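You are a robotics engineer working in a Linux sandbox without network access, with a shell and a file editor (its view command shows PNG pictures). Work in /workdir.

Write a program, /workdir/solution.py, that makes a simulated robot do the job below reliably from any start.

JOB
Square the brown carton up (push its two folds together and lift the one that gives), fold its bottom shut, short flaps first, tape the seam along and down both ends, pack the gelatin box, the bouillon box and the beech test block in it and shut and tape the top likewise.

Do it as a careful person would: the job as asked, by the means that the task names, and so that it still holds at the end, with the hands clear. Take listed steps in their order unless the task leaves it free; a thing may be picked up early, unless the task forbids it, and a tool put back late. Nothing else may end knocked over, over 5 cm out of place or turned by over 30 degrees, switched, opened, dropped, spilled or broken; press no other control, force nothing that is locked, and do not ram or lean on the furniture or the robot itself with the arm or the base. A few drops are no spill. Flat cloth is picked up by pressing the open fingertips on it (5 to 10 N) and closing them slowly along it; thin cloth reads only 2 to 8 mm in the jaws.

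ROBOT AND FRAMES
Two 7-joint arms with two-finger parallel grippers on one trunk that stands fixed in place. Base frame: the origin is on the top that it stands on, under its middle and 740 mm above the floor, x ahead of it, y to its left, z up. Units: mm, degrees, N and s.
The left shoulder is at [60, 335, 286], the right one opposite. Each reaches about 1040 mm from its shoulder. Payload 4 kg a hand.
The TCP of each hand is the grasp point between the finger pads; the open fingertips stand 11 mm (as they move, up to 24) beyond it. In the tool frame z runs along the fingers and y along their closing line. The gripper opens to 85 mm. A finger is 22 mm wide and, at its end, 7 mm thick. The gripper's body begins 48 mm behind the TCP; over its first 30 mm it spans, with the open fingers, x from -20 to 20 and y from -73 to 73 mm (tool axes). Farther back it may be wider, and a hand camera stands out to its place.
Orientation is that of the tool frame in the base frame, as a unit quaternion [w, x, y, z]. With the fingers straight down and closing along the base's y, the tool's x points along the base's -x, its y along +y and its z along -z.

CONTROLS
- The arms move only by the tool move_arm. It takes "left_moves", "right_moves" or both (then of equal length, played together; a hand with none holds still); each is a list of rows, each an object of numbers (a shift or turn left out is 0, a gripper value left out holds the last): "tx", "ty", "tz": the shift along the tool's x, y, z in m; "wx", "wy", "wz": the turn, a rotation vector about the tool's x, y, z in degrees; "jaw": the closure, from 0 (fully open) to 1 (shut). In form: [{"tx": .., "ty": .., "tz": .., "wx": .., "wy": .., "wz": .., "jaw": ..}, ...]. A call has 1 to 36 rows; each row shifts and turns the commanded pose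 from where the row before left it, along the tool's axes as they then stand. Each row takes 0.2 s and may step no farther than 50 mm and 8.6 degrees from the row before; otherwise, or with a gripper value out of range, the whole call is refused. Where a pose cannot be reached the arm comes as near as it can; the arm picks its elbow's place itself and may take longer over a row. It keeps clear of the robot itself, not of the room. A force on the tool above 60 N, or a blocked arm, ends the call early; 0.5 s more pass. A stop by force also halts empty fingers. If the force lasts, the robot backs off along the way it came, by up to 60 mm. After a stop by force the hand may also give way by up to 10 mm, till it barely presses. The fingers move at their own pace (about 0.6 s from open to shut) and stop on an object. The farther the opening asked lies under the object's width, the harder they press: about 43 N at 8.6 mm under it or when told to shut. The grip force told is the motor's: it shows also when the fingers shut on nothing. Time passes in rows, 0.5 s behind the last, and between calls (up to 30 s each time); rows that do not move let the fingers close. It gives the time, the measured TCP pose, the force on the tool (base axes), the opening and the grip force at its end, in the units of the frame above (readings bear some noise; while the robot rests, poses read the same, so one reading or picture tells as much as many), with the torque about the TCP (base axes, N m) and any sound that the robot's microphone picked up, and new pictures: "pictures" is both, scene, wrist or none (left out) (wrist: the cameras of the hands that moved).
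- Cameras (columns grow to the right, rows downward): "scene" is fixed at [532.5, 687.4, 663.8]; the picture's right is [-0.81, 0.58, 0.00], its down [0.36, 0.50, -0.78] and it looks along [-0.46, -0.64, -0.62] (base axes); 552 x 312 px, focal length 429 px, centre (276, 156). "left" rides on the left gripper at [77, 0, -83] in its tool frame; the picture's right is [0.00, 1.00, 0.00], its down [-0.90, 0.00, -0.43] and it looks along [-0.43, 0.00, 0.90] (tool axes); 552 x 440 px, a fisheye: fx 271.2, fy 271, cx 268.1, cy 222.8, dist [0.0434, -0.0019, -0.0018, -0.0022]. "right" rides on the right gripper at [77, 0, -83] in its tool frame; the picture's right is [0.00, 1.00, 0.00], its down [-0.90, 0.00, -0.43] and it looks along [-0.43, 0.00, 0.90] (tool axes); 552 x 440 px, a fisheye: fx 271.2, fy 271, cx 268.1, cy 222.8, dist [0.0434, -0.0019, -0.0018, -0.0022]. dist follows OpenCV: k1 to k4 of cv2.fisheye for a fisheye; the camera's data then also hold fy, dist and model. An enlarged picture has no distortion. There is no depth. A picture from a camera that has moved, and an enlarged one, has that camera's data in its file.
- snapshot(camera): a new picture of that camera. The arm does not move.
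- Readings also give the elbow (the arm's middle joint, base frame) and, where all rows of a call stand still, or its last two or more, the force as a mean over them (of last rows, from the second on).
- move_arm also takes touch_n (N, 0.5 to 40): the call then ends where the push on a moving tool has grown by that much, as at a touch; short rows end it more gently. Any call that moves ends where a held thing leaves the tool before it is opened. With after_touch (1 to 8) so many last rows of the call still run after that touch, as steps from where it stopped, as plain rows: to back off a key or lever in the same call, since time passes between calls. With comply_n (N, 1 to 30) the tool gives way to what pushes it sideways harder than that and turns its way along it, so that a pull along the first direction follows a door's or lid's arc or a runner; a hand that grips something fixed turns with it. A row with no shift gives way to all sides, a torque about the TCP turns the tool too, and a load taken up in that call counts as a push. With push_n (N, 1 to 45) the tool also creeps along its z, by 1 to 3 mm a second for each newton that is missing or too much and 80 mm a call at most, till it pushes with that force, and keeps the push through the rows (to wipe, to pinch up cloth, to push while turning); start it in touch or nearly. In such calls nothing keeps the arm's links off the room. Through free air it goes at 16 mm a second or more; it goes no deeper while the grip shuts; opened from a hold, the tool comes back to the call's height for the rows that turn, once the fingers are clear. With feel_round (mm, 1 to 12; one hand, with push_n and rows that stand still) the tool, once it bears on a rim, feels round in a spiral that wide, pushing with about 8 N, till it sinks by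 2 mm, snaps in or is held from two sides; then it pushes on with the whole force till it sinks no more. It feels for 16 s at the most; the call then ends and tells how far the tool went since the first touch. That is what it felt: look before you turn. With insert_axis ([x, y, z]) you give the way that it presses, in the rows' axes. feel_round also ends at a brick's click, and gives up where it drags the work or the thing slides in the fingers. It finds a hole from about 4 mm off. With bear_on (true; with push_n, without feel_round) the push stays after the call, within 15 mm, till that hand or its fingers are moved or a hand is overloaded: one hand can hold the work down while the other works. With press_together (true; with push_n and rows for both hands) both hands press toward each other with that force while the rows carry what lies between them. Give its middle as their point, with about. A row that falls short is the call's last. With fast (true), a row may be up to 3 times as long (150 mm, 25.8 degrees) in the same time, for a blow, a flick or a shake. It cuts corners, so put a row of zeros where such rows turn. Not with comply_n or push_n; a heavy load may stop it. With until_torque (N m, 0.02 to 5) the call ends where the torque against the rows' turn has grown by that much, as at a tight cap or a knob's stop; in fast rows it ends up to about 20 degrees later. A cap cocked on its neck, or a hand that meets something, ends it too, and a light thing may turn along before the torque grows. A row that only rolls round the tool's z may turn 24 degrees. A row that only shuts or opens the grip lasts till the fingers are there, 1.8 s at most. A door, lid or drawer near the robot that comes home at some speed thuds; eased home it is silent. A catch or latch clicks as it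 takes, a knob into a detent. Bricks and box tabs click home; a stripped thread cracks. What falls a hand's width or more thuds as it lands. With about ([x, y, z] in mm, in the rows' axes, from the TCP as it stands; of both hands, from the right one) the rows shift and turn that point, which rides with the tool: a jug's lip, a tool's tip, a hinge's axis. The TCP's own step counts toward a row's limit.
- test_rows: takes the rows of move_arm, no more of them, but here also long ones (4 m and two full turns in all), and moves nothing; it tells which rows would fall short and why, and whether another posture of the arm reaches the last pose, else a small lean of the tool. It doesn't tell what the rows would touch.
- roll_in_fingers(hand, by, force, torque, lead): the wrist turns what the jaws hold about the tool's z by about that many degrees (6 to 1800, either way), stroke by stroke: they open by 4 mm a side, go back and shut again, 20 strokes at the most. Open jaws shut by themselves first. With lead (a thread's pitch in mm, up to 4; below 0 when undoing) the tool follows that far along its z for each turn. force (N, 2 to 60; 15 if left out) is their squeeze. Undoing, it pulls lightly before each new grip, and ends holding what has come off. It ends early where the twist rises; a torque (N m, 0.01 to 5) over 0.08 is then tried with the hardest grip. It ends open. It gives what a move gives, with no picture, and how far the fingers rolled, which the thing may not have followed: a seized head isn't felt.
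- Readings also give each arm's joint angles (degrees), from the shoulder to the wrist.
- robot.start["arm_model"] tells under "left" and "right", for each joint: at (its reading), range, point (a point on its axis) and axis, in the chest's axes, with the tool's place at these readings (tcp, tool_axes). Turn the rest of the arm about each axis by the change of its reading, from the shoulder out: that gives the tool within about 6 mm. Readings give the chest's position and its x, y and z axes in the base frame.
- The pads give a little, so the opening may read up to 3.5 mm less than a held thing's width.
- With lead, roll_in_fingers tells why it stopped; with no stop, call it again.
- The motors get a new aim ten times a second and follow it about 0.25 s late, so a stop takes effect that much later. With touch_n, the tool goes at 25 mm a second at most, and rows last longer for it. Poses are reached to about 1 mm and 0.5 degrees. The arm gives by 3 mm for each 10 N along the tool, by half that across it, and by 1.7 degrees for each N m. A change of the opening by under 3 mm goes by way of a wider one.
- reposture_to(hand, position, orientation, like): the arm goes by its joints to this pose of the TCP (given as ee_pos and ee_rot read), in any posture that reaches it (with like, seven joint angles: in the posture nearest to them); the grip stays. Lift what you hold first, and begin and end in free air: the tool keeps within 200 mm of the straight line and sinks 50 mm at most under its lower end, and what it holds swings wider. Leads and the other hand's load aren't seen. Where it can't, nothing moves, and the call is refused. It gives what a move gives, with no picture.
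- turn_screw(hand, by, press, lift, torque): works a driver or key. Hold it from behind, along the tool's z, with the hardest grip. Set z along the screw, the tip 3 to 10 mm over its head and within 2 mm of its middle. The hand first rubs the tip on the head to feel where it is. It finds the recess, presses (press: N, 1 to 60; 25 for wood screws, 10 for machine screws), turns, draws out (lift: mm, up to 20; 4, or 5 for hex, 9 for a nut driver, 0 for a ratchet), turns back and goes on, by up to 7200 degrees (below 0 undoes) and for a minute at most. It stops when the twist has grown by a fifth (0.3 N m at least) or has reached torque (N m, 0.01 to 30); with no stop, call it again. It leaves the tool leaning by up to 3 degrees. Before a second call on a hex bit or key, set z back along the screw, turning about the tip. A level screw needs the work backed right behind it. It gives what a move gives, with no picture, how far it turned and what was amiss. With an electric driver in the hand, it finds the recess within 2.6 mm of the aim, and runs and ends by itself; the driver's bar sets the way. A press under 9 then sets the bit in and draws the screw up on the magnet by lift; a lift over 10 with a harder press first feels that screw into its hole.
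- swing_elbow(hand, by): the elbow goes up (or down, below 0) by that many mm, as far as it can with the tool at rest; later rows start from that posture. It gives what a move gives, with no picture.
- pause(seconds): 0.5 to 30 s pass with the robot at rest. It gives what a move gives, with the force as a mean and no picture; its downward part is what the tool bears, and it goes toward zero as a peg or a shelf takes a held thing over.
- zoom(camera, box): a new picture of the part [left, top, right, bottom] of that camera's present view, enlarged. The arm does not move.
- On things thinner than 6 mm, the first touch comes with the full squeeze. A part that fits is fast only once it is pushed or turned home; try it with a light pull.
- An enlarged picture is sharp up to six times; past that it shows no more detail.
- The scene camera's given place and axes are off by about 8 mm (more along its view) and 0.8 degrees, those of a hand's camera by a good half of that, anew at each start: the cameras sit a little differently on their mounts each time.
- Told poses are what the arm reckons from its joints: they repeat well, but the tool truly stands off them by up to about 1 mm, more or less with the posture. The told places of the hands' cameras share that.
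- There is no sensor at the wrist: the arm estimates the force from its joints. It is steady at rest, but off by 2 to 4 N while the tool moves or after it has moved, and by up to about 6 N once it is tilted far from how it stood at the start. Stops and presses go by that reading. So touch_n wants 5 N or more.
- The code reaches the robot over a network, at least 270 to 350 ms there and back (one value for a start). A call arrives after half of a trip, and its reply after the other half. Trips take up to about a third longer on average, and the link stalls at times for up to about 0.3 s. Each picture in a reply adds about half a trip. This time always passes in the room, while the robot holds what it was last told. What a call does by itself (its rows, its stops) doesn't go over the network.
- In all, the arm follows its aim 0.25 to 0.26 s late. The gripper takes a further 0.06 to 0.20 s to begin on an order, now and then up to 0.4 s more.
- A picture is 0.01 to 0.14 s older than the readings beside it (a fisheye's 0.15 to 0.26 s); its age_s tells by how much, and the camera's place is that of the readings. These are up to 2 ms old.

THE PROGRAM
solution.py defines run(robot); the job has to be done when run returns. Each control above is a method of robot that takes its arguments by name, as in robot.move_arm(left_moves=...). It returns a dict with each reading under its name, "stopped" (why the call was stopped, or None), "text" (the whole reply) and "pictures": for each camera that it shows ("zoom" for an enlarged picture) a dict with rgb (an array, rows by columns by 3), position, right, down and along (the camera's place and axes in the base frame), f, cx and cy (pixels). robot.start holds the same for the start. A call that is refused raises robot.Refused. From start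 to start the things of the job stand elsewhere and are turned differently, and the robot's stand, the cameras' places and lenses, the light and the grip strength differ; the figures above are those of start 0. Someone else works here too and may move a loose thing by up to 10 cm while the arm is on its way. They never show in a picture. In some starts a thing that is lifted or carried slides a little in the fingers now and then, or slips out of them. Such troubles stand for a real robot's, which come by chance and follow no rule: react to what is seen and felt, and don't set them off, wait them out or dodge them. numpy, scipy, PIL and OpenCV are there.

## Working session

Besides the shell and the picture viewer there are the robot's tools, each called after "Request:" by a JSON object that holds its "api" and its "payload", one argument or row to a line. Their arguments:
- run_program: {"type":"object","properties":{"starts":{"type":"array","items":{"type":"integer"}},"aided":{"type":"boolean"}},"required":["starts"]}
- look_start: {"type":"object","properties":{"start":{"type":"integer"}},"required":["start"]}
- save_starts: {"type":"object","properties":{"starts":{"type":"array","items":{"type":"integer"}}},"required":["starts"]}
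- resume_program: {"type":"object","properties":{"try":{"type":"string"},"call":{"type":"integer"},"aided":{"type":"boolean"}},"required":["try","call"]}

Start 0 reads:
clock: 0.0
left_ee_pos: [440.7, 131.0, 337.8]
left_ee_rot: [0.0, 0.0, 1.0, 0.0]
left_ft_force: [0.0, 0.0, 0.0]
left_ft_torque: [0.0, 0.0, 0.0]
left_grip_width: 85.3
left_finger_force: 0.0
left_joint angles: [-2.0, 21.5, -43.8, 80.3, 14.8, 84.0, 138.7]
left_elbow: [210.0, 342.0, 679.1]
right_ee_pos: [500.4, -391.9, 248.8]
right_ee_rot: [0.0, 0.0, 1.0, 0.0]
right_ft_force: [0.0, 0.0, 0.0]
right_ft_torque: [0.0, 0.0, 0.0]
right_grip_width: 85.3
right_finger_force: 0.1
right_joint angles: [36.5, 36.3, 74.9, 92.5, -35.6, 79.1, -137.3]
right_elbow: [270.1, -187.1, 621.0]
chest position: [0.1, 0.2, 285.7]
chest axes: [[1.0, -0.0002, 0.0], [0.0002, 1.0, 0.0], [0.0, 0.0, 1.0]]
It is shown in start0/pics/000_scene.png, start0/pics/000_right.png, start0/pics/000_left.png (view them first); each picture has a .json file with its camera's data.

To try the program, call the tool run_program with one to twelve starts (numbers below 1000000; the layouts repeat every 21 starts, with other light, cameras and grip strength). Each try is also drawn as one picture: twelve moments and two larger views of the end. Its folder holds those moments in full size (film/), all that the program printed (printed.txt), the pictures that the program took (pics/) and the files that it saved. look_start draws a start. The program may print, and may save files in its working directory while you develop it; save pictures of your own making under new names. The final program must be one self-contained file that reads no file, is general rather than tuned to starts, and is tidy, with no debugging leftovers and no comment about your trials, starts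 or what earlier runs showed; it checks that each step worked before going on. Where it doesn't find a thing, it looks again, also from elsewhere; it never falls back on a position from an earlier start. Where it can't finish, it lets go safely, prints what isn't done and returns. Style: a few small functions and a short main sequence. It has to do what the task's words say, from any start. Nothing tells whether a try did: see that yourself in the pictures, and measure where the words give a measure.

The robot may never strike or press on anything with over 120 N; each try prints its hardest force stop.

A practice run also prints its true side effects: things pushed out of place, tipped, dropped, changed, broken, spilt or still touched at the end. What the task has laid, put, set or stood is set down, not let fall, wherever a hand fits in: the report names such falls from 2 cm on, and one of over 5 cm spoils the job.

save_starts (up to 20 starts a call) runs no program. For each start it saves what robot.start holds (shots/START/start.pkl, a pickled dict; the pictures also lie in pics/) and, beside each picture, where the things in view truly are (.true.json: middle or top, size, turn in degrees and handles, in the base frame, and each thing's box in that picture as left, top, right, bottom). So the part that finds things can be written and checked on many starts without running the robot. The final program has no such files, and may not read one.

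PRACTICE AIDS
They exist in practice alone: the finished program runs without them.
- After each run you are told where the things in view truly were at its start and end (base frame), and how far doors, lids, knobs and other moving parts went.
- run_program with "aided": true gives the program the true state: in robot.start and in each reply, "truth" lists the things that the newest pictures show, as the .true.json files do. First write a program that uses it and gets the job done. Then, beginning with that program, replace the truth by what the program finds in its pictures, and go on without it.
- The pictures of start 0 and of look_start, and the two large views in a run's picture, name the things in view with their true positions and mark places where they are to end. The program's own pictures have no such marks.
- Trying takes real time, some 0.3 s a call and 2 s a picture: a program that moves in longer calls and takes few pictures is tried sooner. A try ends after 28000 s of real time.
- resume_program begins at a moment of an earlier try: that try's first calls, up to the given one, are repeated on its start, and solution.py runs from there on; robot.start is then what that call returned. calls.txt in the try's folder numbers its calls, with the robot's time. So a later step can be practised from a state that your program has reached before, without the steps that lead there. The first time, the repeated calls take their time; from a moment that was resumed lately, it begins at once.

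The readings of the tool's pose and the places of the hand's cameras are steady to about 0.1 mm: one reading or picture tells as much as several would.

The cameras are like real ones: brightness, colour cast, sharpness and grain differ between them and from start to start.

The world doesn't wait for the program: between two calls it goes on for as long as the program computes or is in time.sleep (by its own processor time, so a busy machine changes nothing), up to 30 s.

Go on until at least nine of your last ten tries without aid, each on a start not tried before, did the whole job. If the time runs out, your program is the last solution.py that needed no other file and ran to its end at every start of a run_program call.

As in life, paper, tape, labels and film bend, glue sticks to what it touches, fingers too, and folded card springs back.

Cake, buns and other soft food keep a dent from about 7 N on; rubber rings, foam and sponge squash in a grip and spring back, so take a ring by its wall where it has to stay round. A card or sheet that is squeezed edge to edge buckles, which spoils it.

```bash
cd /workdir && ls -laR . | head -50 && cat start0/pics/*.json; nproc; free -g; python3 -V
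```

```text
.:
total 16
drwxr-xr-x  4 agent agent 4096 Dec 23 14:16 .
drwxr-xr-x 22 root  root  4096 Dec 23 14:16 ..
drwxr-xr-x  2 agent agent 4096 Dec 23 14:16 pics
drwxr-xr-x  3 agent agent 4096 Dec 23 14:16 start0

./pics:
total 8
drwxr-xr-x 2 agent agent 4096 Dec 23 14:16 .
drwxr-xr-x 4 agent agent 4096 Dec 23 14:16 ..

./start0:
total 12
drwxr-xr-x 3 agent agent 4096 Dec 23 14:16 .
drwxr-xr-x 4 agent agent 4096 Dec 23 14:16 ..
drwxr-xr-x 2 agent agent 4096 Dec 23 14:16 pics

./start0/pics:
total 892
drwxr-xr-x 2 agent agent   4096 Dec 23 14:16 .
drwxr-xr-x 3 agent agent   4096 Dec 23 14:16 ..
-rw-r--r-- 1 agent agent    271 Jan  1  1970 000_left.json
-rw-r--r-- 1 agent agent 323657 Jan  1  1970 000_left.png
-rw-r--r-- 1 agent agent    269 Jan  1  1970 000_right.json
-rw-r--r-- 1 agent agent 278062 Jan  1  1970 000_right.png
-rw-r--r-- 1 agent agent    193 Jan  1  1970 000_scene.json
-rw-r--r-- 1 agent agent 284648 Jan  1  1970 000_scene.png
{"position": [363.9, 131.3, 421.1], "right": [-0.0009, 1.0, -0.0002], "down": [0.9027, 0.0009, 0.4304], "along": [0.4304, 0.0001, -0.9027], "f": 271.2, "cx": 268.1, "cy": 222.8, "fy": 271.0, "dist": [0.0434, -0.0019, -0.0018, -0.0022], "model": "fisheye", "age_s": 0.181}{"position": [423.9, -392.3, 330.1], "right": [-0.0004, 1.0, -0.0], "down": [0.9026, 0.0004, 0.4306], "along": [0.4306, 0.0002, -0.9026], "f": 271.2, "cx": 268.1, "cy": 222.8, "fy": 271.0, "dist": [0.0434, -0.0019, -0.0018, -0.0022], "model": "fisheye", "age_s": 0.226}{"position": [532.5, 687.4, 663.8], "right": [-0.812, 0.5837, 0.0], "down": [0.363, 0.5049, -0.7832], "along": [-0.4571, -0.6359, -0.6218], "f": 428.6, "cx": 276.0, "cy": 156.0, "age_s": 0.043}2
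               total        used        free      shared  buff/cache   available
Mem:               3           0           3           0           0           3
Swap:              0           0           0
Python 3.13.15
```

View /workdir/start0/pics/000_scene.png

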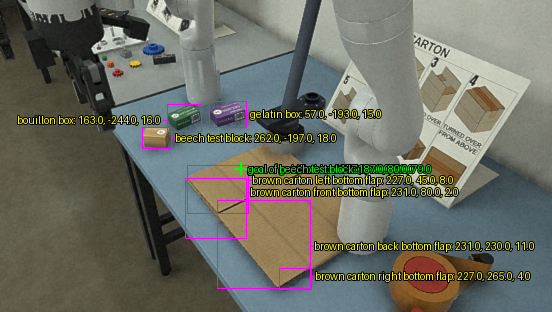

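View /workdir/start0/pics/000_right.png

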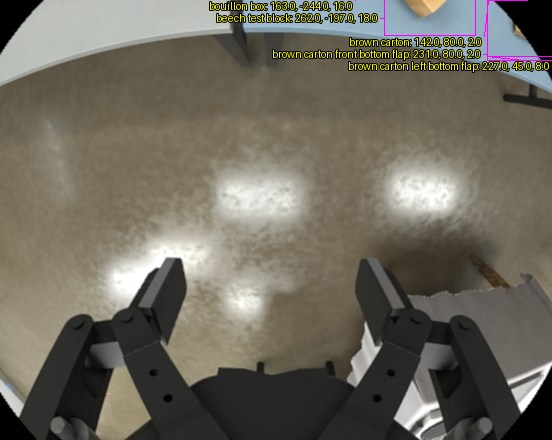

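View /workdir/start0/pics/000_left.png

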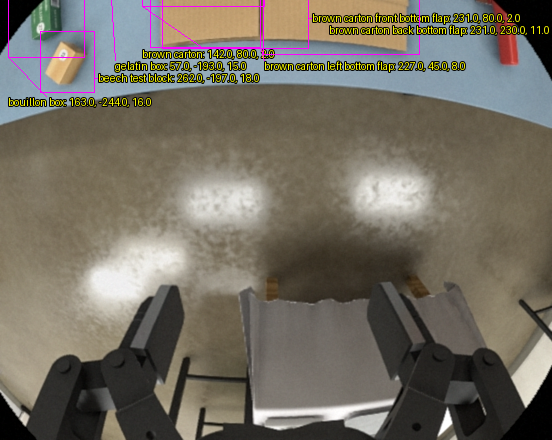

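Request:
{"api": "save_starts", "payload": {
  "starts": [0,1,2,3,4,5,6,7,8,9,10,11,12,13,14,15,16,17,18,19]
}}

```text
shots/0: start.pkl, pics/000_scene.true.json, pics/000_right.true.json, pics/000_left.true.json
shots/1: start.pkl, pics/000_scene.true.json, pics/000_right.true.json, pics/000_left.true.json
shots/2: start.pkl, pics/000_scene.true.json, pics/000_right.true.json, pics/000_left.true.json
shots/3: start.pkl, pics/000_scene.true.json, pics/000_right.true.json, pics/000_left.true.json
shots/4: start.pkl, pics/000_scene.true.json, pics/000_right.true.json, pics/000_left.true.json
shots/5: start.pkl, pics/000_scene.true.json, pics/000_right.true.json, pics/000_left.true.json
shots/6: start.pkl, pics/000_scene.true.json, pics/000_right.true.json, pics/000_left.true.json
shots/7: start.pkl, pics/000_scene.true.json, pics/000_right.true.json, pics/000_left.true.json
shots/8: start.pkl, pics/000_scene.true.json, pics/000_right.true.json, pics/000_left.true.json
shots/9: start.pkl, pics/000_scene.true.json, pics/000_right.true.json, pics/000_left.true.json
shots/10: start.pkl, pics/000_scene.true.json, pics/000_right.true.json, pics/000_left.true.json
shots/11: start.pkl, pics/000_scene.true.json, pics/000_right.true.json, pics/000_left.true.json
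shots/12: start.pkl, pics/000_scene.true.json, pics/000_right.true.json, pics/000_left.true.json
shots/13: start.pkl, pics/000_scene.true.json, pics/000_right.true.json, pics/000_left.true.json
shots/14: start.pkl, pics/000_scene.true.json, pics/000_right.true.json, pics/000_left.true.json
shots/15: start.pkl, pics/000_scene.true.json, pics/000_right.true.json, pics/000_left.true.json
shots/16: start.pkl, pics/000_scene.true.json, pics/000_right.true.json, pics/000_left.true.json
shots/17: start.pkl, pics/000_scene.true.json, pics/000_right.true.json, pics/000_left.true.json
shots/18: start.pkl, pics/000_scene.true.json, pics/000_right.true.json, pics/000_left.true.json
shots/19: start.pkl, pics/000_scene.true.json, pics/000_right.true.json, pics/000_left.true.json
```

Request:
{"api": "look_start", "payload": {
  "start": 1
}}

```text
clock: 0.0
left_ee_pos: [426.8, 170.3, 251.8]
left_ee_rot: [0.0, 0.001, 1.0, -0.001]
left_ft_force: [0.0, 0.0, 0.0]
left_ft_torque: [0.0, 0.0, 0.0]
left_grip_width: 85.1
left_finger_force: 0.0
left_joint angles: [-5.3, 19.9, -38.6, 97.8, 13.3, 66.9, 143.3]
left_elbow: [198.1, 350.0, 683.1]
right_ee_pos: [465.2, -281.9, 327.3]
right_ee_rot: [0.001, -0.001, 1.0, 0.0]
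right_ft_force: [0.0, 0.0, 0.0]
right_ft_torque: [0.0, 0.0, 0.0]
right_grip_width: 85.1
right_finger_force: 0.1
right_joint angles: [-40.6, 33.3, -80.8, 85.6, 33.0, 88.5, 140.9]
right_elbow: [225.1, -485.2, 641.0]
chest position: [0.1, -0.2, 285.9]
chest axes: [[1.0, -0.0002, 0.0], [0.0002, 1.0, 0.0], [0.0, 0.0, 1.0]]
pictures: runs/002_start1/pics/000_scene.png, runs/002_start1/pics/000_right.png, runs/002_start1/pics/000_left.png
```

```bash
cd /workdir && cat shots/0/pics/000_scene.true.json; echo; ls shots/0/pics; python3 -c "
import pickle
d=pickle.load(open('shots/0/start.pkl','rb'))
for k,v in d.items():
    if k=='pictures':
        for c,p in v.items(): print(c,{a:(b if a!='rgb' else b.shape) for a,b in p.items()})
    else: print(k,':',v)
"; pip list 2>/dev/null
```

```text
{"time_s": 0.0, "things": [{"name": "brown carton", "centre": [142.0, 80.0, 2.0], "size": [220.0, 101.0, 4.0], "yaw": 90.0, "tilt": 0, "foot_top_z": [0.0, 4.0]}, {"name": "gelatin box", "centre": [57.0, -193.0, 15.0], "size": [85.0, 54.0, 30.0], "yaw": -5.0, "tilt": 0, "foot_top_z": [0.0, 30.0], "box": [209, 101, 246, 127]}, {"name": "brown carton inside", "top": [187.0, 80.0, 79.0], "size": [208.0, 138.0], "yaw": 90.0}, {"name": "bouillon box", "centre": [163.0, -244.0, 16.0], "size": [75.0, 46.0, 32.0], "yaw": 6.0, "tilt": 0, "foot_top_z": [0.0, 32.0], "box": [167, 104, 201, 131]}, {"name": "beech test block", "centre": [262.0, -197.0, 18.0], "size": [60.0, 40.0, 35.0], "yaw": 138.0, "tilt": 0, "foot_top_z": [0.0, 35.0], "box": [142, 127, 171, 148]}, {"name": "brown carton front bottom flap", "centre": [231.0, 80.0, 2.0], "handles": [[261.0, 44.0, 2.0]], "moves": "turns", "axis": [0.0, -1.0, 0.0], "pivot": [193.0, 80.0, 2.0], "now": 0.0, "shut_open": [90.0, 0.0], "box": [185, 178, 246, 238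]}, {"name": "brown carton back bottom flap", "centre": [231.0, 230.0, 11.0], "handles": [[261.0, 266.0, 11.0]], "moves": "turns", "axis": [0.0, 1.0, 0.0], "pivot": [193.0, 230.0, 11.0], "now": 0.0, "shut_open": [90.0, 0.0], "box": [217, 200, 310, 288]}, {"name": "brown carton left bottom flap", "centre": [227.0, 45.0, 8.0], "handles": [[257.0, 69.0, 9.0]], "moves": "turns", "axis": [0.0, 1.0, 0.03], "pivot": [189.0, 45.0, 8.0], "now": 0.0, "shut_open": [90.0, 0.0], "box": [187, 165, 248, 213]}, {"name": "brown carton right bottom flap", "centre": [227.0, 265.0, 4.0], "handles": [[257.0, 241.0, 4.0]], "moves": "turns", "axis": [0.0, -1.0, -0.03], "pivot": [189.0, 265.0, 4.0], "now": -0.0, "shut_open": [90.0, 0.0], "box": [279, 268, 311, 289]}]}
000_left.json
000_left.png
000_left.true.json
000_right.json
000_right.png
000_right.true.json
000_scene.json
000_scene.png
000_scene.true.json
stopped : None
text : clock: 0.0
left_ee_pos: [440.7, 131.0, 337.8]
left_ee_rot: [0.0, 0.0, 1.0, 0.0]
left_ft_force: [0.0, 0.0, 0.0]
left_ft_torque: [0.0, 0.0, 0.0]
left_grip_width: 85.3
left_finger_force: 0.0
left_joint angles: [-2.0, 21.5, -43.8, 80.3, 14.8, 84.0, 138.7]
left_elbow: [210.0, 342.0, 679.1]
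right_ee_pos: [500.4, -391.9, 248.8]
right_ee_rot: [0.0, 0.0, 1.0, 0.0]
right_ft_force: [0.0, 0.0, 0.0]
right_ft_torque: [0.0, 0.0, 0.0]
right_grip_width: 85.3
right_finger_force: 0.1
right_joint angles: [36.5, 36.3, 74.9, 92.5, -35.6, 79.1, -137.3]
right_elbow: [270.1, -187.1, 621.0]
chest position: [0.1, 0.2, 285.7]
chest axes: [[1.0, -0.0002, 0.0], [0.0002, 1.0, 0.0], [0.0, 0.0, 1.0]]
clock : 0.0
left_ee_pos : [440.7, 131.0, 337.8]
left_ee_rot : [0.0, 0.0, 1.0, 0.0]
left_ft_force : [0.0, 0.0, 0.0]
left_ft_torque : [0.0, 0.0, 0.0]
left_grip_width : 85.3
left_finger_force : 0.0
left_joint angles : [-2.0, 21.5, -43.8, 80.3, 14.8, 84.0, 138.7]
left_elbow : [210.0, 342.0, 679.1]
right_ee_pos : [500.4, -391.9, 248.8]
right_ee_rot : [0.0, 0.0, 1.0, 0.0]
right_ft_force : [0.0, 0.0, 0.0]
right_ft_torque : [0.0, 0.0, 0.0]
right_grip_width : 85.3
right_finger_force : 0.1
right_joint angles : [36.5, 36.3, 74.9, 92.5, -35.6, 79.1, -137.3]
right_elbow : [270.1, -187.1, 621.0]
chest position : [0.1, 0.2, 285.7]
chest axes : [[1.0, -0.0002, 0.0], [0.0002, 1.0, 0.0], [0.0, 0.0, 1.0]]
scene {'position': array([532.5, 687.4, 663.8]), 'right': array([-0.812 ,  0.5837,  0.    ]), 'down': array([ 0.363 ,  0.5049, -0.7832]), 'along': array([-0.4571, -0.6359, -0.6218]), 'f': 428.6, 'cx': 276.0, 'cy': 156.0, 'age_s': 0.043, 'rgb': (312, 552, 3)}
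right {'position': array([ 423.9, -392.3,  330.1]), 'right': array([-4.e-04,  1.e+00, -0.e+00]), 'down': array([9.026e-01, 4.000e-04, 4.306e-01]), 'along': array([ 4.306e-01,  2.000e-04, -9.026e-01]), 'f': 271.2, 'cx': 268.1, 'cy': 222.8, 'fy': 271.0, 'dist': array([ 0.0434, -0.0019, -0.0018, -0.0022]), 'model': 'fisheye', 'age_s': 0.226, 'rgb': (440, 552, 3)}
left {'position': array([363.9, 131.3, 421.1]), 'right': array([-9.e-04,  1.e+00, -2.e-04]), 'down': array([9.027e-01, 9.000e-04, 4.304e-01]), 'along': array([ 4.304e-01,  1.000e-04, -9.027e-01]), 'f': 271.2, 'cx': 268.1, 'cy': 222.8, 'fy': 271.0, 'dist': array([ 0.0434, -0.0019, -0.0018, -0.0022]), 'model': 'fisheye', 'age_s': 0.181, 'rgb': (440, 552, 3)}
arm_model : {'left': {'at': [-2.0, 21.54, -43.8, 80.32, 14.81, 83.98, 138.67], 'range': [[-175.0, 175.0], [-126.0, 126.0], [-175.0, 175.0], [2.0, 145.0], [-175.0, 175.0], [-117.0, 117.0], [-175.0, 175.0]], 'point': [[60.0, 330.0, -128.3], [59.8, 335.4, 0.0], [136.8, 344.4, 195.7], [210.1, 342.4, 393.0], [361.8, 200.8, 372.8], [440.8, 131.1, 361.7], [440.7, 131.0, 194.2]], 'axis': [[0.0, 0.0, -1.0], [-0.035, 0.9994, 0.0], [0.367, 0.0128, 0.9301], [0.6182, 0.7438, -0.2542], [0.7469, -0.6566, -0.1048], [0.6602, 0.7511, 0.0], [0.0, 0.0, -1.0]], 'slides': [False, False, False, False, False, False, False], 'tcp': [440.7, 131.0, 52.2], 'tool_axes': [[-1.0, -0.0003, 0.0], [-0.0003, 1.0, 0.0], [0.0, 0.0, -1.0]]}, 'right': {'at': [36.47, 36.3, 74.9, 92.46, -35.61, 79.12, -137.28], 'range': [[-175.0, 175.0], [-126.0, 126.0], [-175.0, 175.0], [2.0, 145.0], [-175.0, 175.0], [-117.0, 117.0], [-175.0, 175.0]], 'point': [[60.0, -330.0, -128.3], [63.2, -334.3, 0.0], [167.1, -265.4, 169.6], [270.3, -187.1, 335.5], [423.7, -321.7, 292.5], [500.3, -392.1, 272.5], [500.4, -391.9, 105.1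]], 'axis': [[0.0, 0.0, 1.0], [-0.5944, 0.8042, 0.0], [-0.4761, -0.3519, -0.8059], [0.4709, 0.6719, -0.5716], [-0.7216, 0.6662, 0.1886], [0.6784, 0.7347, 0.0003], [-0.0003, -0.0001, 1.0]], 'slides': [False, False, False, False, False, False, False], 'tcp': [500.5, -391.9, -37.0], 'tool_axes': [[-1.0, 0.0, -0.0003], [0.0, 1.0, 0.0001], [0.0003, 0.0001, -1.0]]}}
```

View /workdir/runs/002_start1/pics/000_scene.png

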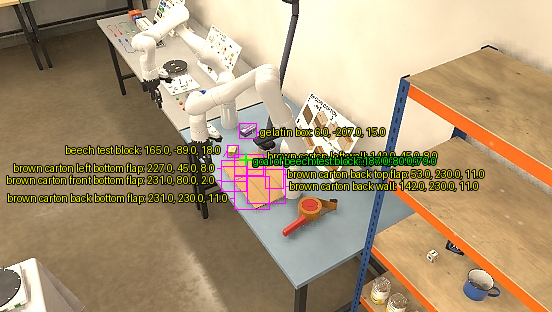

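```bash
cd /workdir && python3 -c "
import pickle,json,numpy as np
from PIL import Image
ims=[]
for s in range(20):
    d=pickle.load(open(f'shots/{s}/start.pkl','rb'))
    p=d['pictures']['scene']
    print(s,p['position'],p['along'],p['f'],p['rgb'].shape, d['left_ee_pos'],d['right_ee_pos'], [(k,d['pictures'][k]['f'],d['pictures'][k]['rgb'].shape,d['pictures'][k].get('model')) for k in ('left','right')])
    th={}
    for c in ('scene','left','right'):
        for t in json.load(open(f'shots/{s}/pics/000_{c}.true.json'))['things']: th[t['name']]=t
    for n,t in th.items():
        if 'flap' in n or 'wall' in n: continue
        print('    ',n,t.get('centre',t.get('top')),t['size'],t['yaw'])
    ims.append(p['rgb'])
W=max(i.shape[1] for i in ims);H=max(i.shape[0] for i in ims)
for k in range(2):
    M=np.zeros((H*4,W*3,3),np.uint8)
    for j,im in enumerate(ims[k*10:k*10+10]):
        M[(j//3)*H:(j//3)*H+im.shape[0],(j%3)*W:(j%3)*W+im.shape[1]]=im
    Image.fromarray(M).save(f'/tmp/m{k}.png')
"; python3 -c "
import json
for t in json.load(open('/workdir/shots/1/pics/000_scene.true.json'))['things']: print(t)"; python3 -c "import cv2,scipy,numpy;print(cv2.__version__,scipy.__version__,numpy.__version__)"; python3 -c "import mujoco"; python3 -c "import matplotlib"; which gcc g++
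```

```text
0 [532.5 687.4 663.8] [-0.4571 -0.6359 -0.6218] 428.6 (312, 552, 3) [440.7, 131.0, 337.8] [500.4, -391.9, 248.8] [('left', 271.2, (440, 552, 3), 'fisheye'), ('right', 271.2, (440, 552, 3), 'fisheye')]
     brown carton [142.0, 80.0, 2.0] [220.0, 101.0, 4.0] 90.0
     gelatin box [57.0, -193.0, 15.0] [85.0, 54.0, 30.0] -5.0
     brown carton inside [187.0, 80.0, 79.0] [208.0, 138.0] 90.0
     bouillon box [163.0, -244.0, 16.0] [75.0, 46.0, 32.0] 6.0
     beech test block [262.0, -197.0, 18.0] [60.0, 40.0, 35.0] 138.0
1 [ 910.5 1540.7 1501.2] [-0.3997 -0.6441 -0.6522] 428.6 (312, 552, 3) [426.8, 170.3, 251.8] [465.2, -281.9, 327.3] [('left', 271.2, (440, 552, 3), 'fisheye'), ('right', 271.2, (440, 552, 3), 'fisheye')]
     brown carton [142.0, 80.0, 2.0] [220.0, 101.0, 4.0] 90.0
     gelatin box [6.0, -207.0, 15.0] [85.0, 54.0, 30.0] 13.0
     brown carton inside [187.0, 80.0, 79.0] [208.0, 138.0] 90.0
     bouillon box [242.0, -248.0, 16.0] [75.0, 46.0, 32.0] -101.0
     beech test block [165.0, -89.0, 18.0] [60.0, 40.0, 35.0] -133.0
2 [-579.1 1091.7 1207.9] [ 0.4811 -0.601  -0.6382] 428.6 (312, 552, 3) [464.5, 381.0, 267.9] [460.1, -13.2, 237.4] [('left', 271.2, (440, 552, 3), 'fisheye'), ('right', 271.2, (440, 552, 3), 'fisheye')]
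     brown carton [164.0, -35.0, 2.0] [220.0, 101.0, 4.0] -85.0
     gelatin box [317.0, 240.0, 15.0] [85.0, 54.0, 30.0] 72.0
     brown carton inside [120.0, -39.0, 79.0] [208.0, 138.0] -85.0
     bouillon box [62.0, 139.0, 16.0] [75.0, 46.0, 32.0] 95.0
     beech test block [119.0, 230.0, 18.0] [60.0, 40.0, 35.0] 38.0
     carton leaflet [514.0, -6.0, 133.0] [420.0, 193.0, 265.0] -89.0
3 [ 818.9 -312.9  651.6] [-0.6393  0.5215 -0.5651] 428.6 (312, 552, 3) [438.7, 461.9, 327.7] [375.7, 1.9, 290.8] [('left', 271.2, (440, 552, 3), 'fisheye'), ('right', 271.2, (440, 552, 3), 'fisheye')]
     brown carton [44.0, 157.0, 2.0] [220.0, 101.0, 4.0] 135.0
     gelatin box [281.0, -80.0, 15.0] [85.0, 54.0, 30.0] -57.0
     brown carton inside [75.0, 189.0, 79.0] [208.0, 138.0] 135.0
     bouillon box [110.0, -178.0, 16.0] [75.0, 46.0, 32.0] 50.0
     beech test block [321.0, 47.0, 18.0] [60.0, 40.0, 35.0] -176.0
4 [907.9  56.5 762.2] [-0.7372  0.2115 -0.6417] 428.6 (312, 552, 3) [449.2, 504.2, 306.9] [375.6, 27.7, 240.3] [('left', 271.2, (440, 552, 3), 'fisheye'), ('right', 271.2, (440, 552, 3), 'fisheye')]
     brown carton [44.0, 157.0, 2.0] [220.0, 101.0, 4.0] 135.0
     gelatin box [106.0, -141.0, 15.0] [85.0, 54.0, 30.0] -169.0
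     brown carton inside [75.0, 189.0, 79.0] [208.0, 138.0] 135.0
     bouillon box [255.0, -91.0, 16.0] [75.0, 46.0, 32.0] 54.0
     beech test block [347.0, 49.0, 18.0] [60.0, 40.0, 35.0] -17.0
5 [-352.8  809.3  763. ] [ 0.5012 -0.5633 -0.657 ] 379.1 (312, 552, 3) [410.6, 630.2, 335.5] [376.5, 10.9, 250.3] [('left', 271.2, (440, 552, 3), 'fisheye'), ('right', 271.2, (440, 552, 3), 'fisheye')]
     brown carton [44.0, 157.0, 2.0] [220.0, 101.0, 4.0] 135.0
     gelatin box [94.0, -118.0, 15.0] [85.0, 54.0, 30.0] -138.0
     brown carton inside [75.0, 189.0, 79.0] [208.0, 138.0] 135.0
     bouillon box [330.0, -13.0, 16.0] [75.0, 46.0, 32.0] 152.0
     beech test block [222.0, 10.0, 18.0] [60.0, 40.0, 35.0] -60.0
6 [1066.9  971.4 1127.2] [-0.5594 -0.5491 -0.6209] 428.6 (312, 552, 3) [416.8, 194.6, 319.9] [430.1, -163.2, 289.7] [('left', 271.2, (440, 552, 3), 'fisheye'), ('right', 271.2, (440, 552, 3), 'fisheye')]
     brown carton [142.0, 80.0, 2.0] [220.0, 101.0, 4.0] 90.0
     gelatin box [50.0, -135.0, 15.0] [85.0, 54.0, 30.0] -3.0
     brown carton inside [187.0, 80.0, 79.0] [208.0, 138.0] 90.0
     bouillon box [192.0, -244.0, 16.0] [75.0, 46.0, 32.0] -69.0
     beech test block [163.0, -70.0, 18.0] [60.0, 40.0, 35.0] -13.0
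7 [ 400.9  174.5 1046.4] [-0.4105 -0.0354 -0.9112] 400.7 (312, 552, 3) [395.5, 448.9, 327.4] [370.2, 67.4, 246.0] [('left', 271.2, (440, 552, 3), 'fisheye'), ('right', 271.2, (440, 552, 3), 'fisheye')]
     brown carton [44.0, 157.0, 2.0] [220.0, 101.0, 4.0] 135.0
     gelatin box [79.0, -136.0, 15.0] [85.0, 54.0, 30.0] -146.0
     brown carton inside [75.0, 189.0, 79.0] [208.0, 138.0] 135.0
     bouillon box [189.0, 43.0, 16.0] [75.0, 46.0, 32.0] -66.0
     beech test block [326.0, 57.0, 18.0] [60.0, 40.0, 35.0] 140.0
8 [ 949.6  215.4 1258. ] [-0.63    0.0582 -0.7744] 428.6 (312, 552, 3) [410.4, 630.7, 286.1] [375.1, 19.8, 300.0] [('left', 271.2, (440, 552, 3), 'fisheye'), ('right', 271.2, (440, 552, 3), 'fisheye')]
     brown carton [44.0, 157.0, 2.0] [220.0, 101.0, 4.0] 135.0
     gelatin box [130.0, -167.0, 15.0] [85.0, 54.0, 30.0] 44.0
     brown carton inside [75.0, 189.0, 79.0] [208.0, 138.0] 135.0
     bouillon box [168.0, 11.0, 16.0] [75.0, 46.0, 32.0] -40.0
     beech test block [233.0, -69.0, 18.0] [60.0, 40.0, 35.0] 69.0
9 [ 476.2 -456.2  659.6] [-0.3877  0.6121 -0.6892] 388.5 (312, 552, 3) [391.2, 242.0, 322.2] [454.5, -71.3, 295.5] [('left', 271.2, (440, 552, 3), 'fisheye'), ('right', 271.2, (440, 552, 3), 'fisheye')]
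     brown carton [161.0, 107.0, 2.0] [220.0, 101.0, 4.0] 100.0
     gelatin box [69.0, -103.0, 15.0] [85.0, 54.0, 30.0] -72.0
     brown carton inside [205.0, 115.0, 79.0] [208.0, 138.0] 100.0
     bouillon box [207.0, -64.0, 16.0] [75.0, 46.0, 32.0] 19.0
     beech test block [209.0, -168.0, 18.0] [60.0, 40.0, 35.0] 39.0
10 [940.3  58.7 758.3] [-0.7604  0.2354 -0.6053] 428.6 (312, 552, 3) [438.5, 604.9, 293.7] [375.1, 27.2, 260.2] [('left', 271.2, (440, 552, 3), 'fisheye'), ('right', 271.2, (440, 552, 3), 'fisheye')]
     brown carton [44.0, 157.0, 2.0] [220.0, 101.0, 4.0] 135.0
     gelatin box [100.0, -170.0, 15.0] [85.0, 54.0, 30.0] 27.0
     brown carton inside [75.0, 189.0, 79.0] [208.0, 138.0] 135.0
     bouillon box [196.0, -2.0, 16.0] [75.0, 46.0, 32.0] 80.0
     beech test block [302.0, 76.0, 18.0] [60.0, 40.0, 35.0] 50.0
11 [ 436.   807.9 1116.8] [-0.2652 -0.5328 -0.8036] 428.6 (312, 552, 3) [434.4, 149.0, 331.4] [461.7, -286.9, 334.5] [('left', 271.2, (440, 552, 3), 'fisheye'), ('right', 271.2, (440, 552, 3), 'fisheye')]
     brown carton [142.0, 80.0, 2.0] [220.0, 101.0, 4.0] 90.0
     gelatin box [-5.0, -224.0, 15.0] [85.0, 54.0, 30.0] -79.0
     brown carton inside [187.0, 80.0, 79.0] [208.0, 138.0] 90.0
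     bouillon box [128.0, -230.0, 16.0] [75.0, 46.0, 32.0] 30.0
     beech test block [217.0, -94.0, 18.0] [60.0, 40.0, 35.0] -16.0
12 [ 390.6  126.3 1009.7] [-0.372  -0.0239 -0.9279] 386.1 (312, 552, 3) [403.5, 364.9, 311.3] [375.8, -8.4, 339.1] [('left', 271.2, (440, 552, 3), 'fisheye'), ('right', 271.2, (440, 552, 3), 'fisheye')]
     brown carton [99.0, 123.0, 2.0] [220.0, 101.0, 4.0] 123.0
     gelatin box [85.0, -157.0, 15.0] [85.0, 54.0, 30.0] 148.0
     brown carton inside [137.0, 147.0, 79.0] [208.0, 138.0] 123.0
     bouillon box [300.0, -28.0, 16.0] [75.0, 46.0, 32.0] 61.0
     beech test block [194.0, -123.0, 18.0] [60.0, 40.0, 35.0] 129.0
13 [  15.3  391.4 1091.9] [-0.002  -0.2479 -0.9688] 428.6 (312, 552, 3) [413.4, 490.3, 275.2] [372.9, 45.8, 254.9] [('left', 271.2, (440, 552, 3), 'fisheye'), ('right', 271.2, (440, 552, 3), 'fisheye')]
     brown carton [44.0, 157.0, 2.0] [220.0, 101.0, 4.0] 135.0
     gelatin box [83.0, -147.0, 15.0] [85.0, 54.0, 30.0] 171.0
     brown carton inside [75.0, 189.0, 79.0] [208.0, 138.0] 135.0
     bouillon box [156.0, -78.0, 16.0] [75.0, 46.0, 32.0] 109.0
     beech test block [344.0, 2.0, 18.0] [60.0, 40.0, 35.0] -120.0
14 [-302.6 -422.8  799.2] [ 0.5092  0.5257 -0.6815] 354.2 (312, 552, 3) [498.5, 563.7, 251.7] [373.9, 42.0, 268.2] [('left', 271.2, (440, 552, 3), 'fisheye'), ('right', 271.2, (440, 552, 3), 'fisheye')]
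     gelatin box [201.0, 306.0, 15.0] [85.0, 54.0, 30.0] 56.0
     brown carton inside [150.0, -30.0, 79.0] [208.0, 138.0] -97.0
     bouillon box [180.0, 178.0, 16.0] [75.0, 46.0, 32.0] 1.0
     beech test block [13.0, 237.0, 18.0] [60.0, 40.0, 35.0] -160.0
     carton leaflet [484.0, 3.0, 133.0] [420.0, 193.0, 265.0] -98.0
     blue drive gear [198.0, 765.0, 12.0] [77.0, 77.0, 24.0] -70.0
15 [244.6 729.3 725.5] [-0.1351 -0.6858 -0.7151] 428.6 (312, 552, 3) [433.5, 152.6, 309.8] [468.6, -275.7, 298.1] [('left', 271.2, (440, 552, 3), 'fisheye'), ('right', 271.2, (440, 552, 3), 'fisheye')]
     brown carton [142.0, 80.0, 2.0] [220.0, 101.0, 4.0] 90.0
     gelatin box [152.0, -93.0, 15.0] [85.0, 54.0, 30.0] -51.0
     brown carton inside [187.0, 80.0, 79.0] [208.0, 138.0] 90.0
     bouillon box [252.0, -159.0, 16.0] [75.0, 46.0, 32.0] 101.0
     beech test block [145.0, -243.0, 18.0] [60.0, 40.0, 35.0] 4.0
16 [  354.5 -1143.6   839. ] [-0.1412  0.8343 -0.533 ] 428.6 (312, 552, 3) [459.1, 28.4, 249.1] [491.3, -410.4, 331.2] [('left', 271.2, (440, 552, 3), 'fisheye'), ('right', 271.2, (440, 552, 3), 'fisheye')]
     brown carton [140.0, 23.0, 2.0] [220.0, 101.0, 4.0] 86.0
     brown carton inside [185.0, 21.0, 79.0] [208.0, 138.0] 86.0
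     bouillon box [110.0, -172.0, 16.0] [75.0, 46.0, 32.0] -171.0
     beech test block [253.0, -210.0, 18.0] [60.0, 40.0, 35.0] -85.0
17 [866.   93.9 728.6] [-0.7583  0.17   -0.6294] 428.6 (312, 552, 3) [401.4, 481.3, 288.6] [372.6, 50.7, 313.6] [('left', 271.2, (440, 552, 3), 'fisheye'), ('right', 271.2, (440, 552, 3), 'fisheye')]
     brown carton [44.0, 157.0, 2.0] [220.0, 101.0, 4.0] 135.0
     gelatin box [98.0, -120.0, 15.0] [85.0, 54.0, 30.0] -146.0
     brown carton inside [75.0, 189.0, 79.0] [208.0, 138.0] 135.0
     bouillon box [217.0, 15.0, 16.0] [75.0, 46.0, 32.0] 35.0
     beech test block [313.0, 72.0, 18.0] [60.0, 40.0, 35.0] -79.0
18 [1171.9  144.3  969.5] [-0.7915  0.0527 -0.609 ] 428.6 (312, 552, 3) [381.4, 497.7, 325.8] [372.7, 51.7, 289.7] [('left', 271.2, (440, 552, 3), 'fisheye'), ('right', 271.2, (440, 552, 3), 'fisheye')]
     brown carton [44.0, 157.0, 2.0] [220.0, 101.0, 4.0] 135.0
     gelatin box [133.0, -175.0, 15.0] [85.0, 54.0, 30.0] 8.0
     brown carton inside [75.0, 189.0, 79.0] [208.0, 138.0] 135.0
     bouillon box [279.0, -71.0, 16.0] [75.0, 46.0, 32.0] -33.0
     beech test block [132.0, -54.0, 18.0] [60.0, 40.0, 35.0] 53.0
19 [ 528.8  218.1 1045.8] [-0.4633 -0.1427 -0.8746] 428.6 (312, 552, 3) [387.3, 493.0, 311.1] [370.4, 64.7, 238.5] [('left', 271.2, (440, 552, 3), 'fisheye'), ('right', 271.2, (440, 552, 3), 'fisheye')]
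     brown carton [28.0, 149.0, 2.0] [220.0, 101.0, 4.0] 140.0
     gelatin box [92.0, -200.0, 15.0] [85.0, 54.0, 30.0] -104.0
     brown carton inside [57.0, 183.0, 79.0] [208.0, 138.0] 140.0
     bouillon box [175.0, 42.0, 16.0] [75.0, 46.0, 32.0] 169.0
     beech test block [331.0, -95.0, 18.0] [60.0, 40.0, 35.0] 170.0
{'name': 'brown carton', 'centre': [142.0, 80.0, 2.0], 'size': [220.0, 101.0, 4.0], 'yaw': 90.0, 'tilt': 0, 'foot_top_z': [0.0, 4.0]}
{'name': 'gelatin box', 'centre': [6.0, -207.0, 15.0], 'size': [85.0, 54.0, 30.0], 'yaw': 13.0, 'tilt': 0, 'foot_top_z': [0.0, 30.0], 'box': [239, 123, 256, 138]}
{'name': 'brown carton inside', 'top': [187.0, 80.0, 79.0], 'size': [208.0, 138.0], 'yaw': 90.0}
{'name': 'bouillon box', 'centre': [242.0, -248.0, 16.0], 'size': [75.0, 46.0, 32.0], 'yaw': -101.0, 'tilt': 0, 'foot_top_z': [0.0, 32.0]}
{'name': 'beech test block', 'centre': [165.0, -89.0, 18.0], 'size': [60.0, 40.0, 35.0], 'yaw': -133.0, 'tilt': 0, 'foot_top_z': [0.0, 35.0], 'box': [227, 145, 238, 157]}
{'name': 'brown carton back bottom flap', 'centre': [231.0, 230.0, 11.0], 'handles': [[261.0, 266.0, 11.0]], 'moves': 'turns', 'axis': [0.0, 1.0, 0.0], 'pivot': [193.0, 230.0, 11.0], 'now': 0.0, 'shut_open': [90.0, 0.0], 'box': [234, 176, 269, 209]}
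{'name': 'brown carton front bottom flap', 'centre': [231.0, 80.0, 2.0], 'handles': [[261.0, 44.0, 2.0]], 'moves': 'turns', 'axis': [0.0, -1.0, 0.0], 'pivot': [193.0, 80.0, 2.0], 'now': 0.0, 'shut_open': [90.0, 0.0], 'box': [221, 166, 246, 191]}
{'name': 'brown carton left bottom flap', 'centre': [227.0, 45.0, 8.0], 'handles': [[257.0, 69.0, 9.0]], 'moves': 'turns', 'axis': [0.0, 1.0, 0.03], 'pivot': [189.0, 45.0, 8.0], 'now': 0.0, 'shut_open': [90.0, 0.0], 'box': [221, 160, 247, 181]}
{'name': 'brown carton back wall', 'centre': [142.0, 230.0, 11.0], 'moves': 'turns', 'axis': [1.0, 0.0, 0.0], 'pivot': [142.0, 340.0, 9.0], 'now': 178.0, 'shut_open': [90.0, 0.0], 'box': [247, 169, 285, 203]}
{'name': 'brown carton left wall', 'centre': [142.0, 45.0, 8.0], 'moves': 'turns', 'axis': [1.0, 0.0, 0.0], 'pivot': [142.0, 120.0, 9.0], 'now': 2.0, 'shut_open': [90.0, 0.0], 'box': [234, 154, 263, 175]}
{'name': 'brown carton back top flap', 'centre': [53.0, 230.0, 11.0], 'handles': [[23.0, 230.0, 11.0]], 'moves': 'turns', 'axis': [0.0, -1.0, 0.0], 'pivot': [91.0, 230.0, 11.0], 'now': 0.0, 'shut_open': [90.0, 0.0], 'box': [265, 164, 283, 188]}
4.12.0 1.16.1 2.3.5Traceback (most recent call last):
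  File "<string>", line 1, in <module>
    import matplotlib
ModuleNotFoundError: No module named 'matplotlib'
which: no gcc in (/usr/local/sbin:/usr/local/bin:/usr/sbin:/usr/bin:/sbin:/bin)
which: no g++ in (/usr/local/sbin:/usr/local/bin:/usr/sbin:/usr/bin:/sbin:/bin)
```

View /tmp/m0.png

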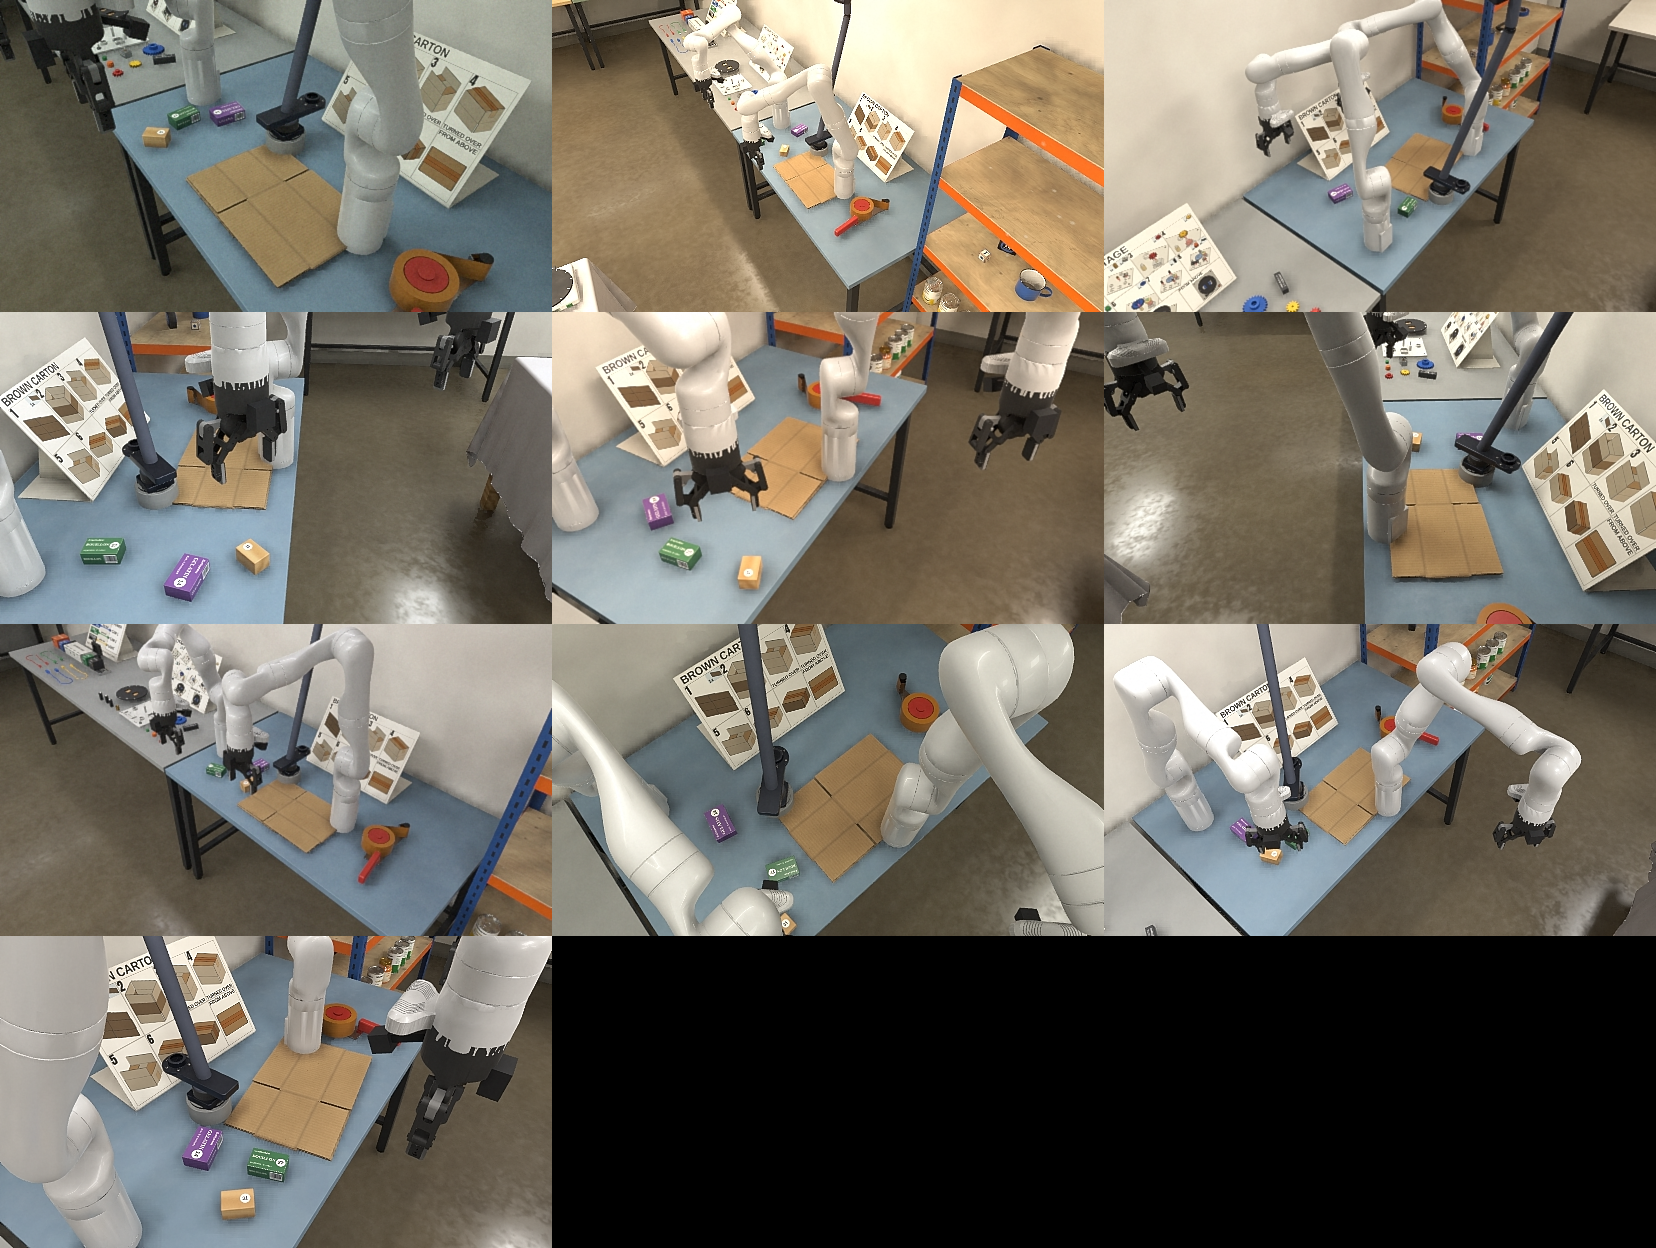

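View /tmp/m1.png

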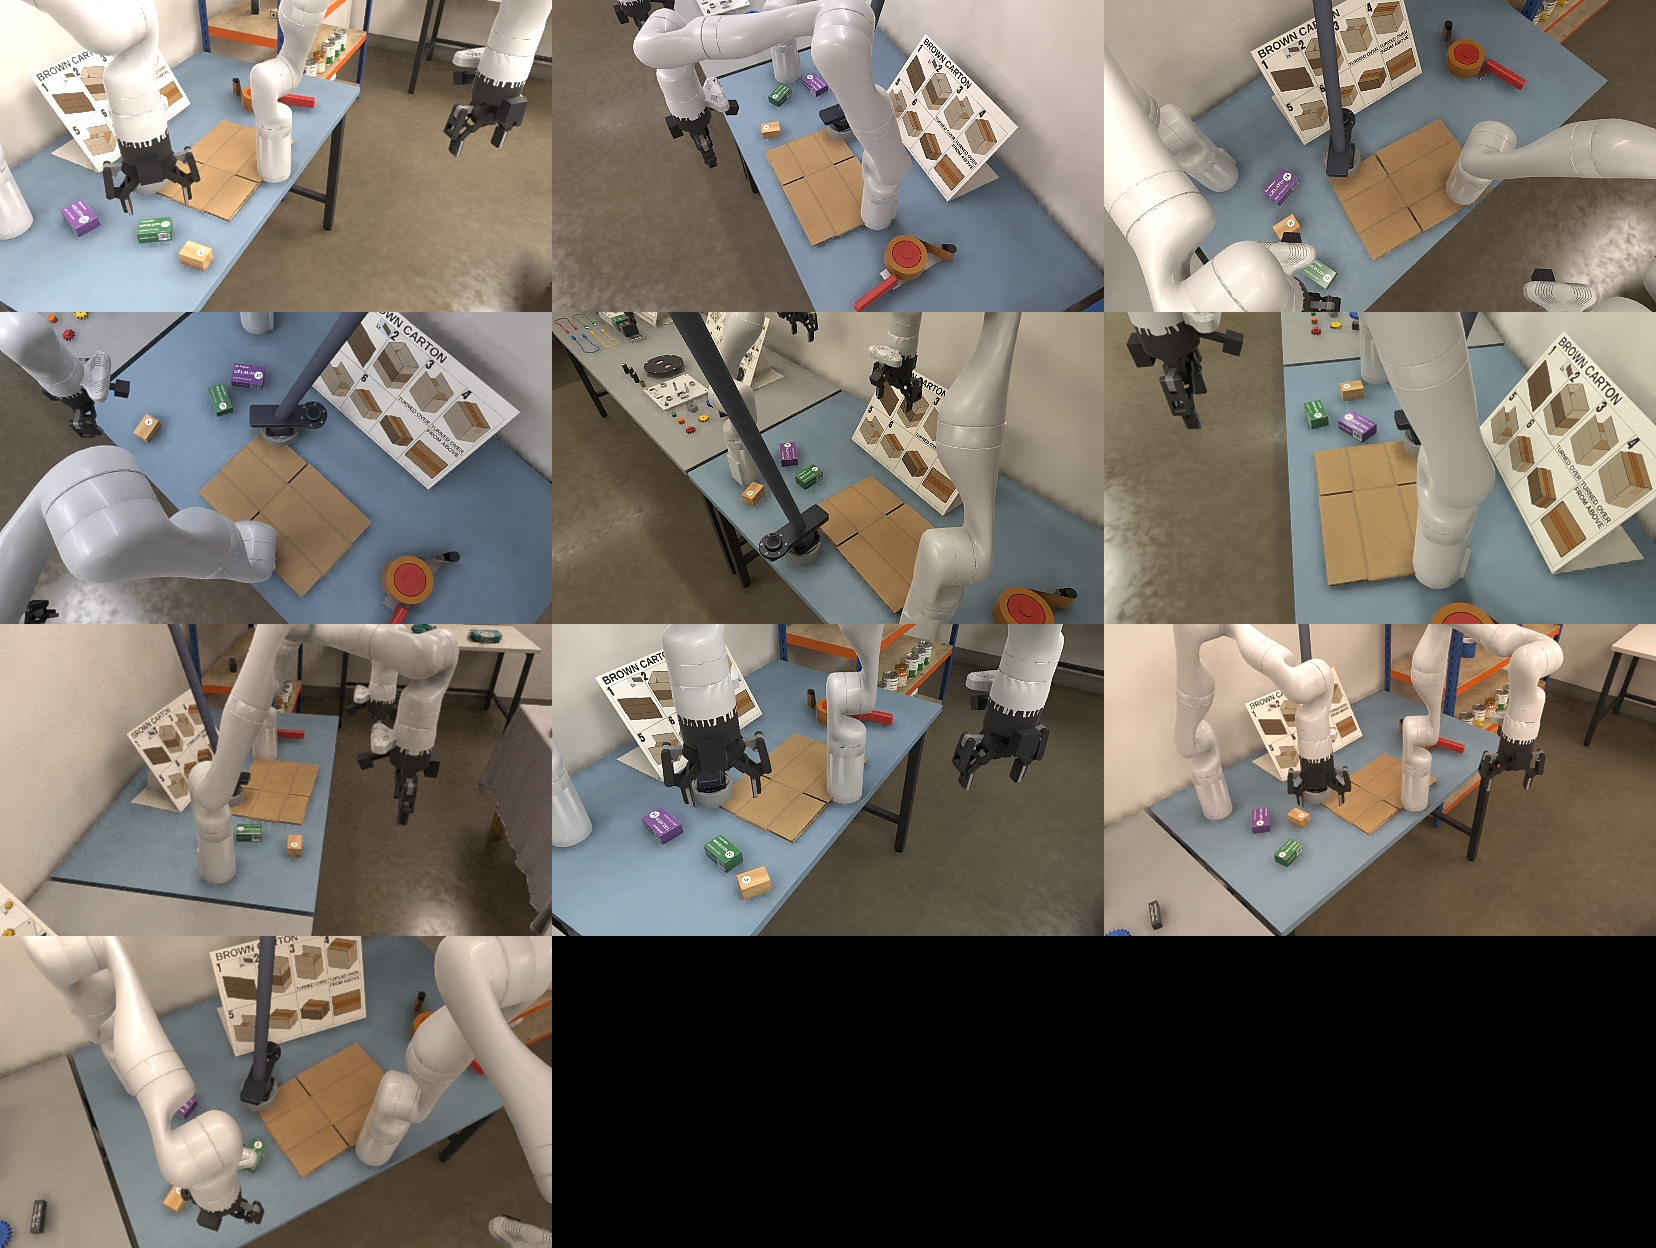

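```bash
cd /workdir && cat > solution.py <<'EOF'
import numpy as np, json
from PIL import Image
def run(robot):
    for t in robot.start.get('truth',[]): print(t)
    for i,b in enumerate([[135,0,325,150],[325,10,430,100],[215,110,400,270]]):
        r=robot.zoom(camera='scene',box=b)
        print(r['text'])
        print(r.get('truth'))
        p=r['pictures']['zoom']; print(p['rgb'].shape)
EOF
```

```text
(no output)
```

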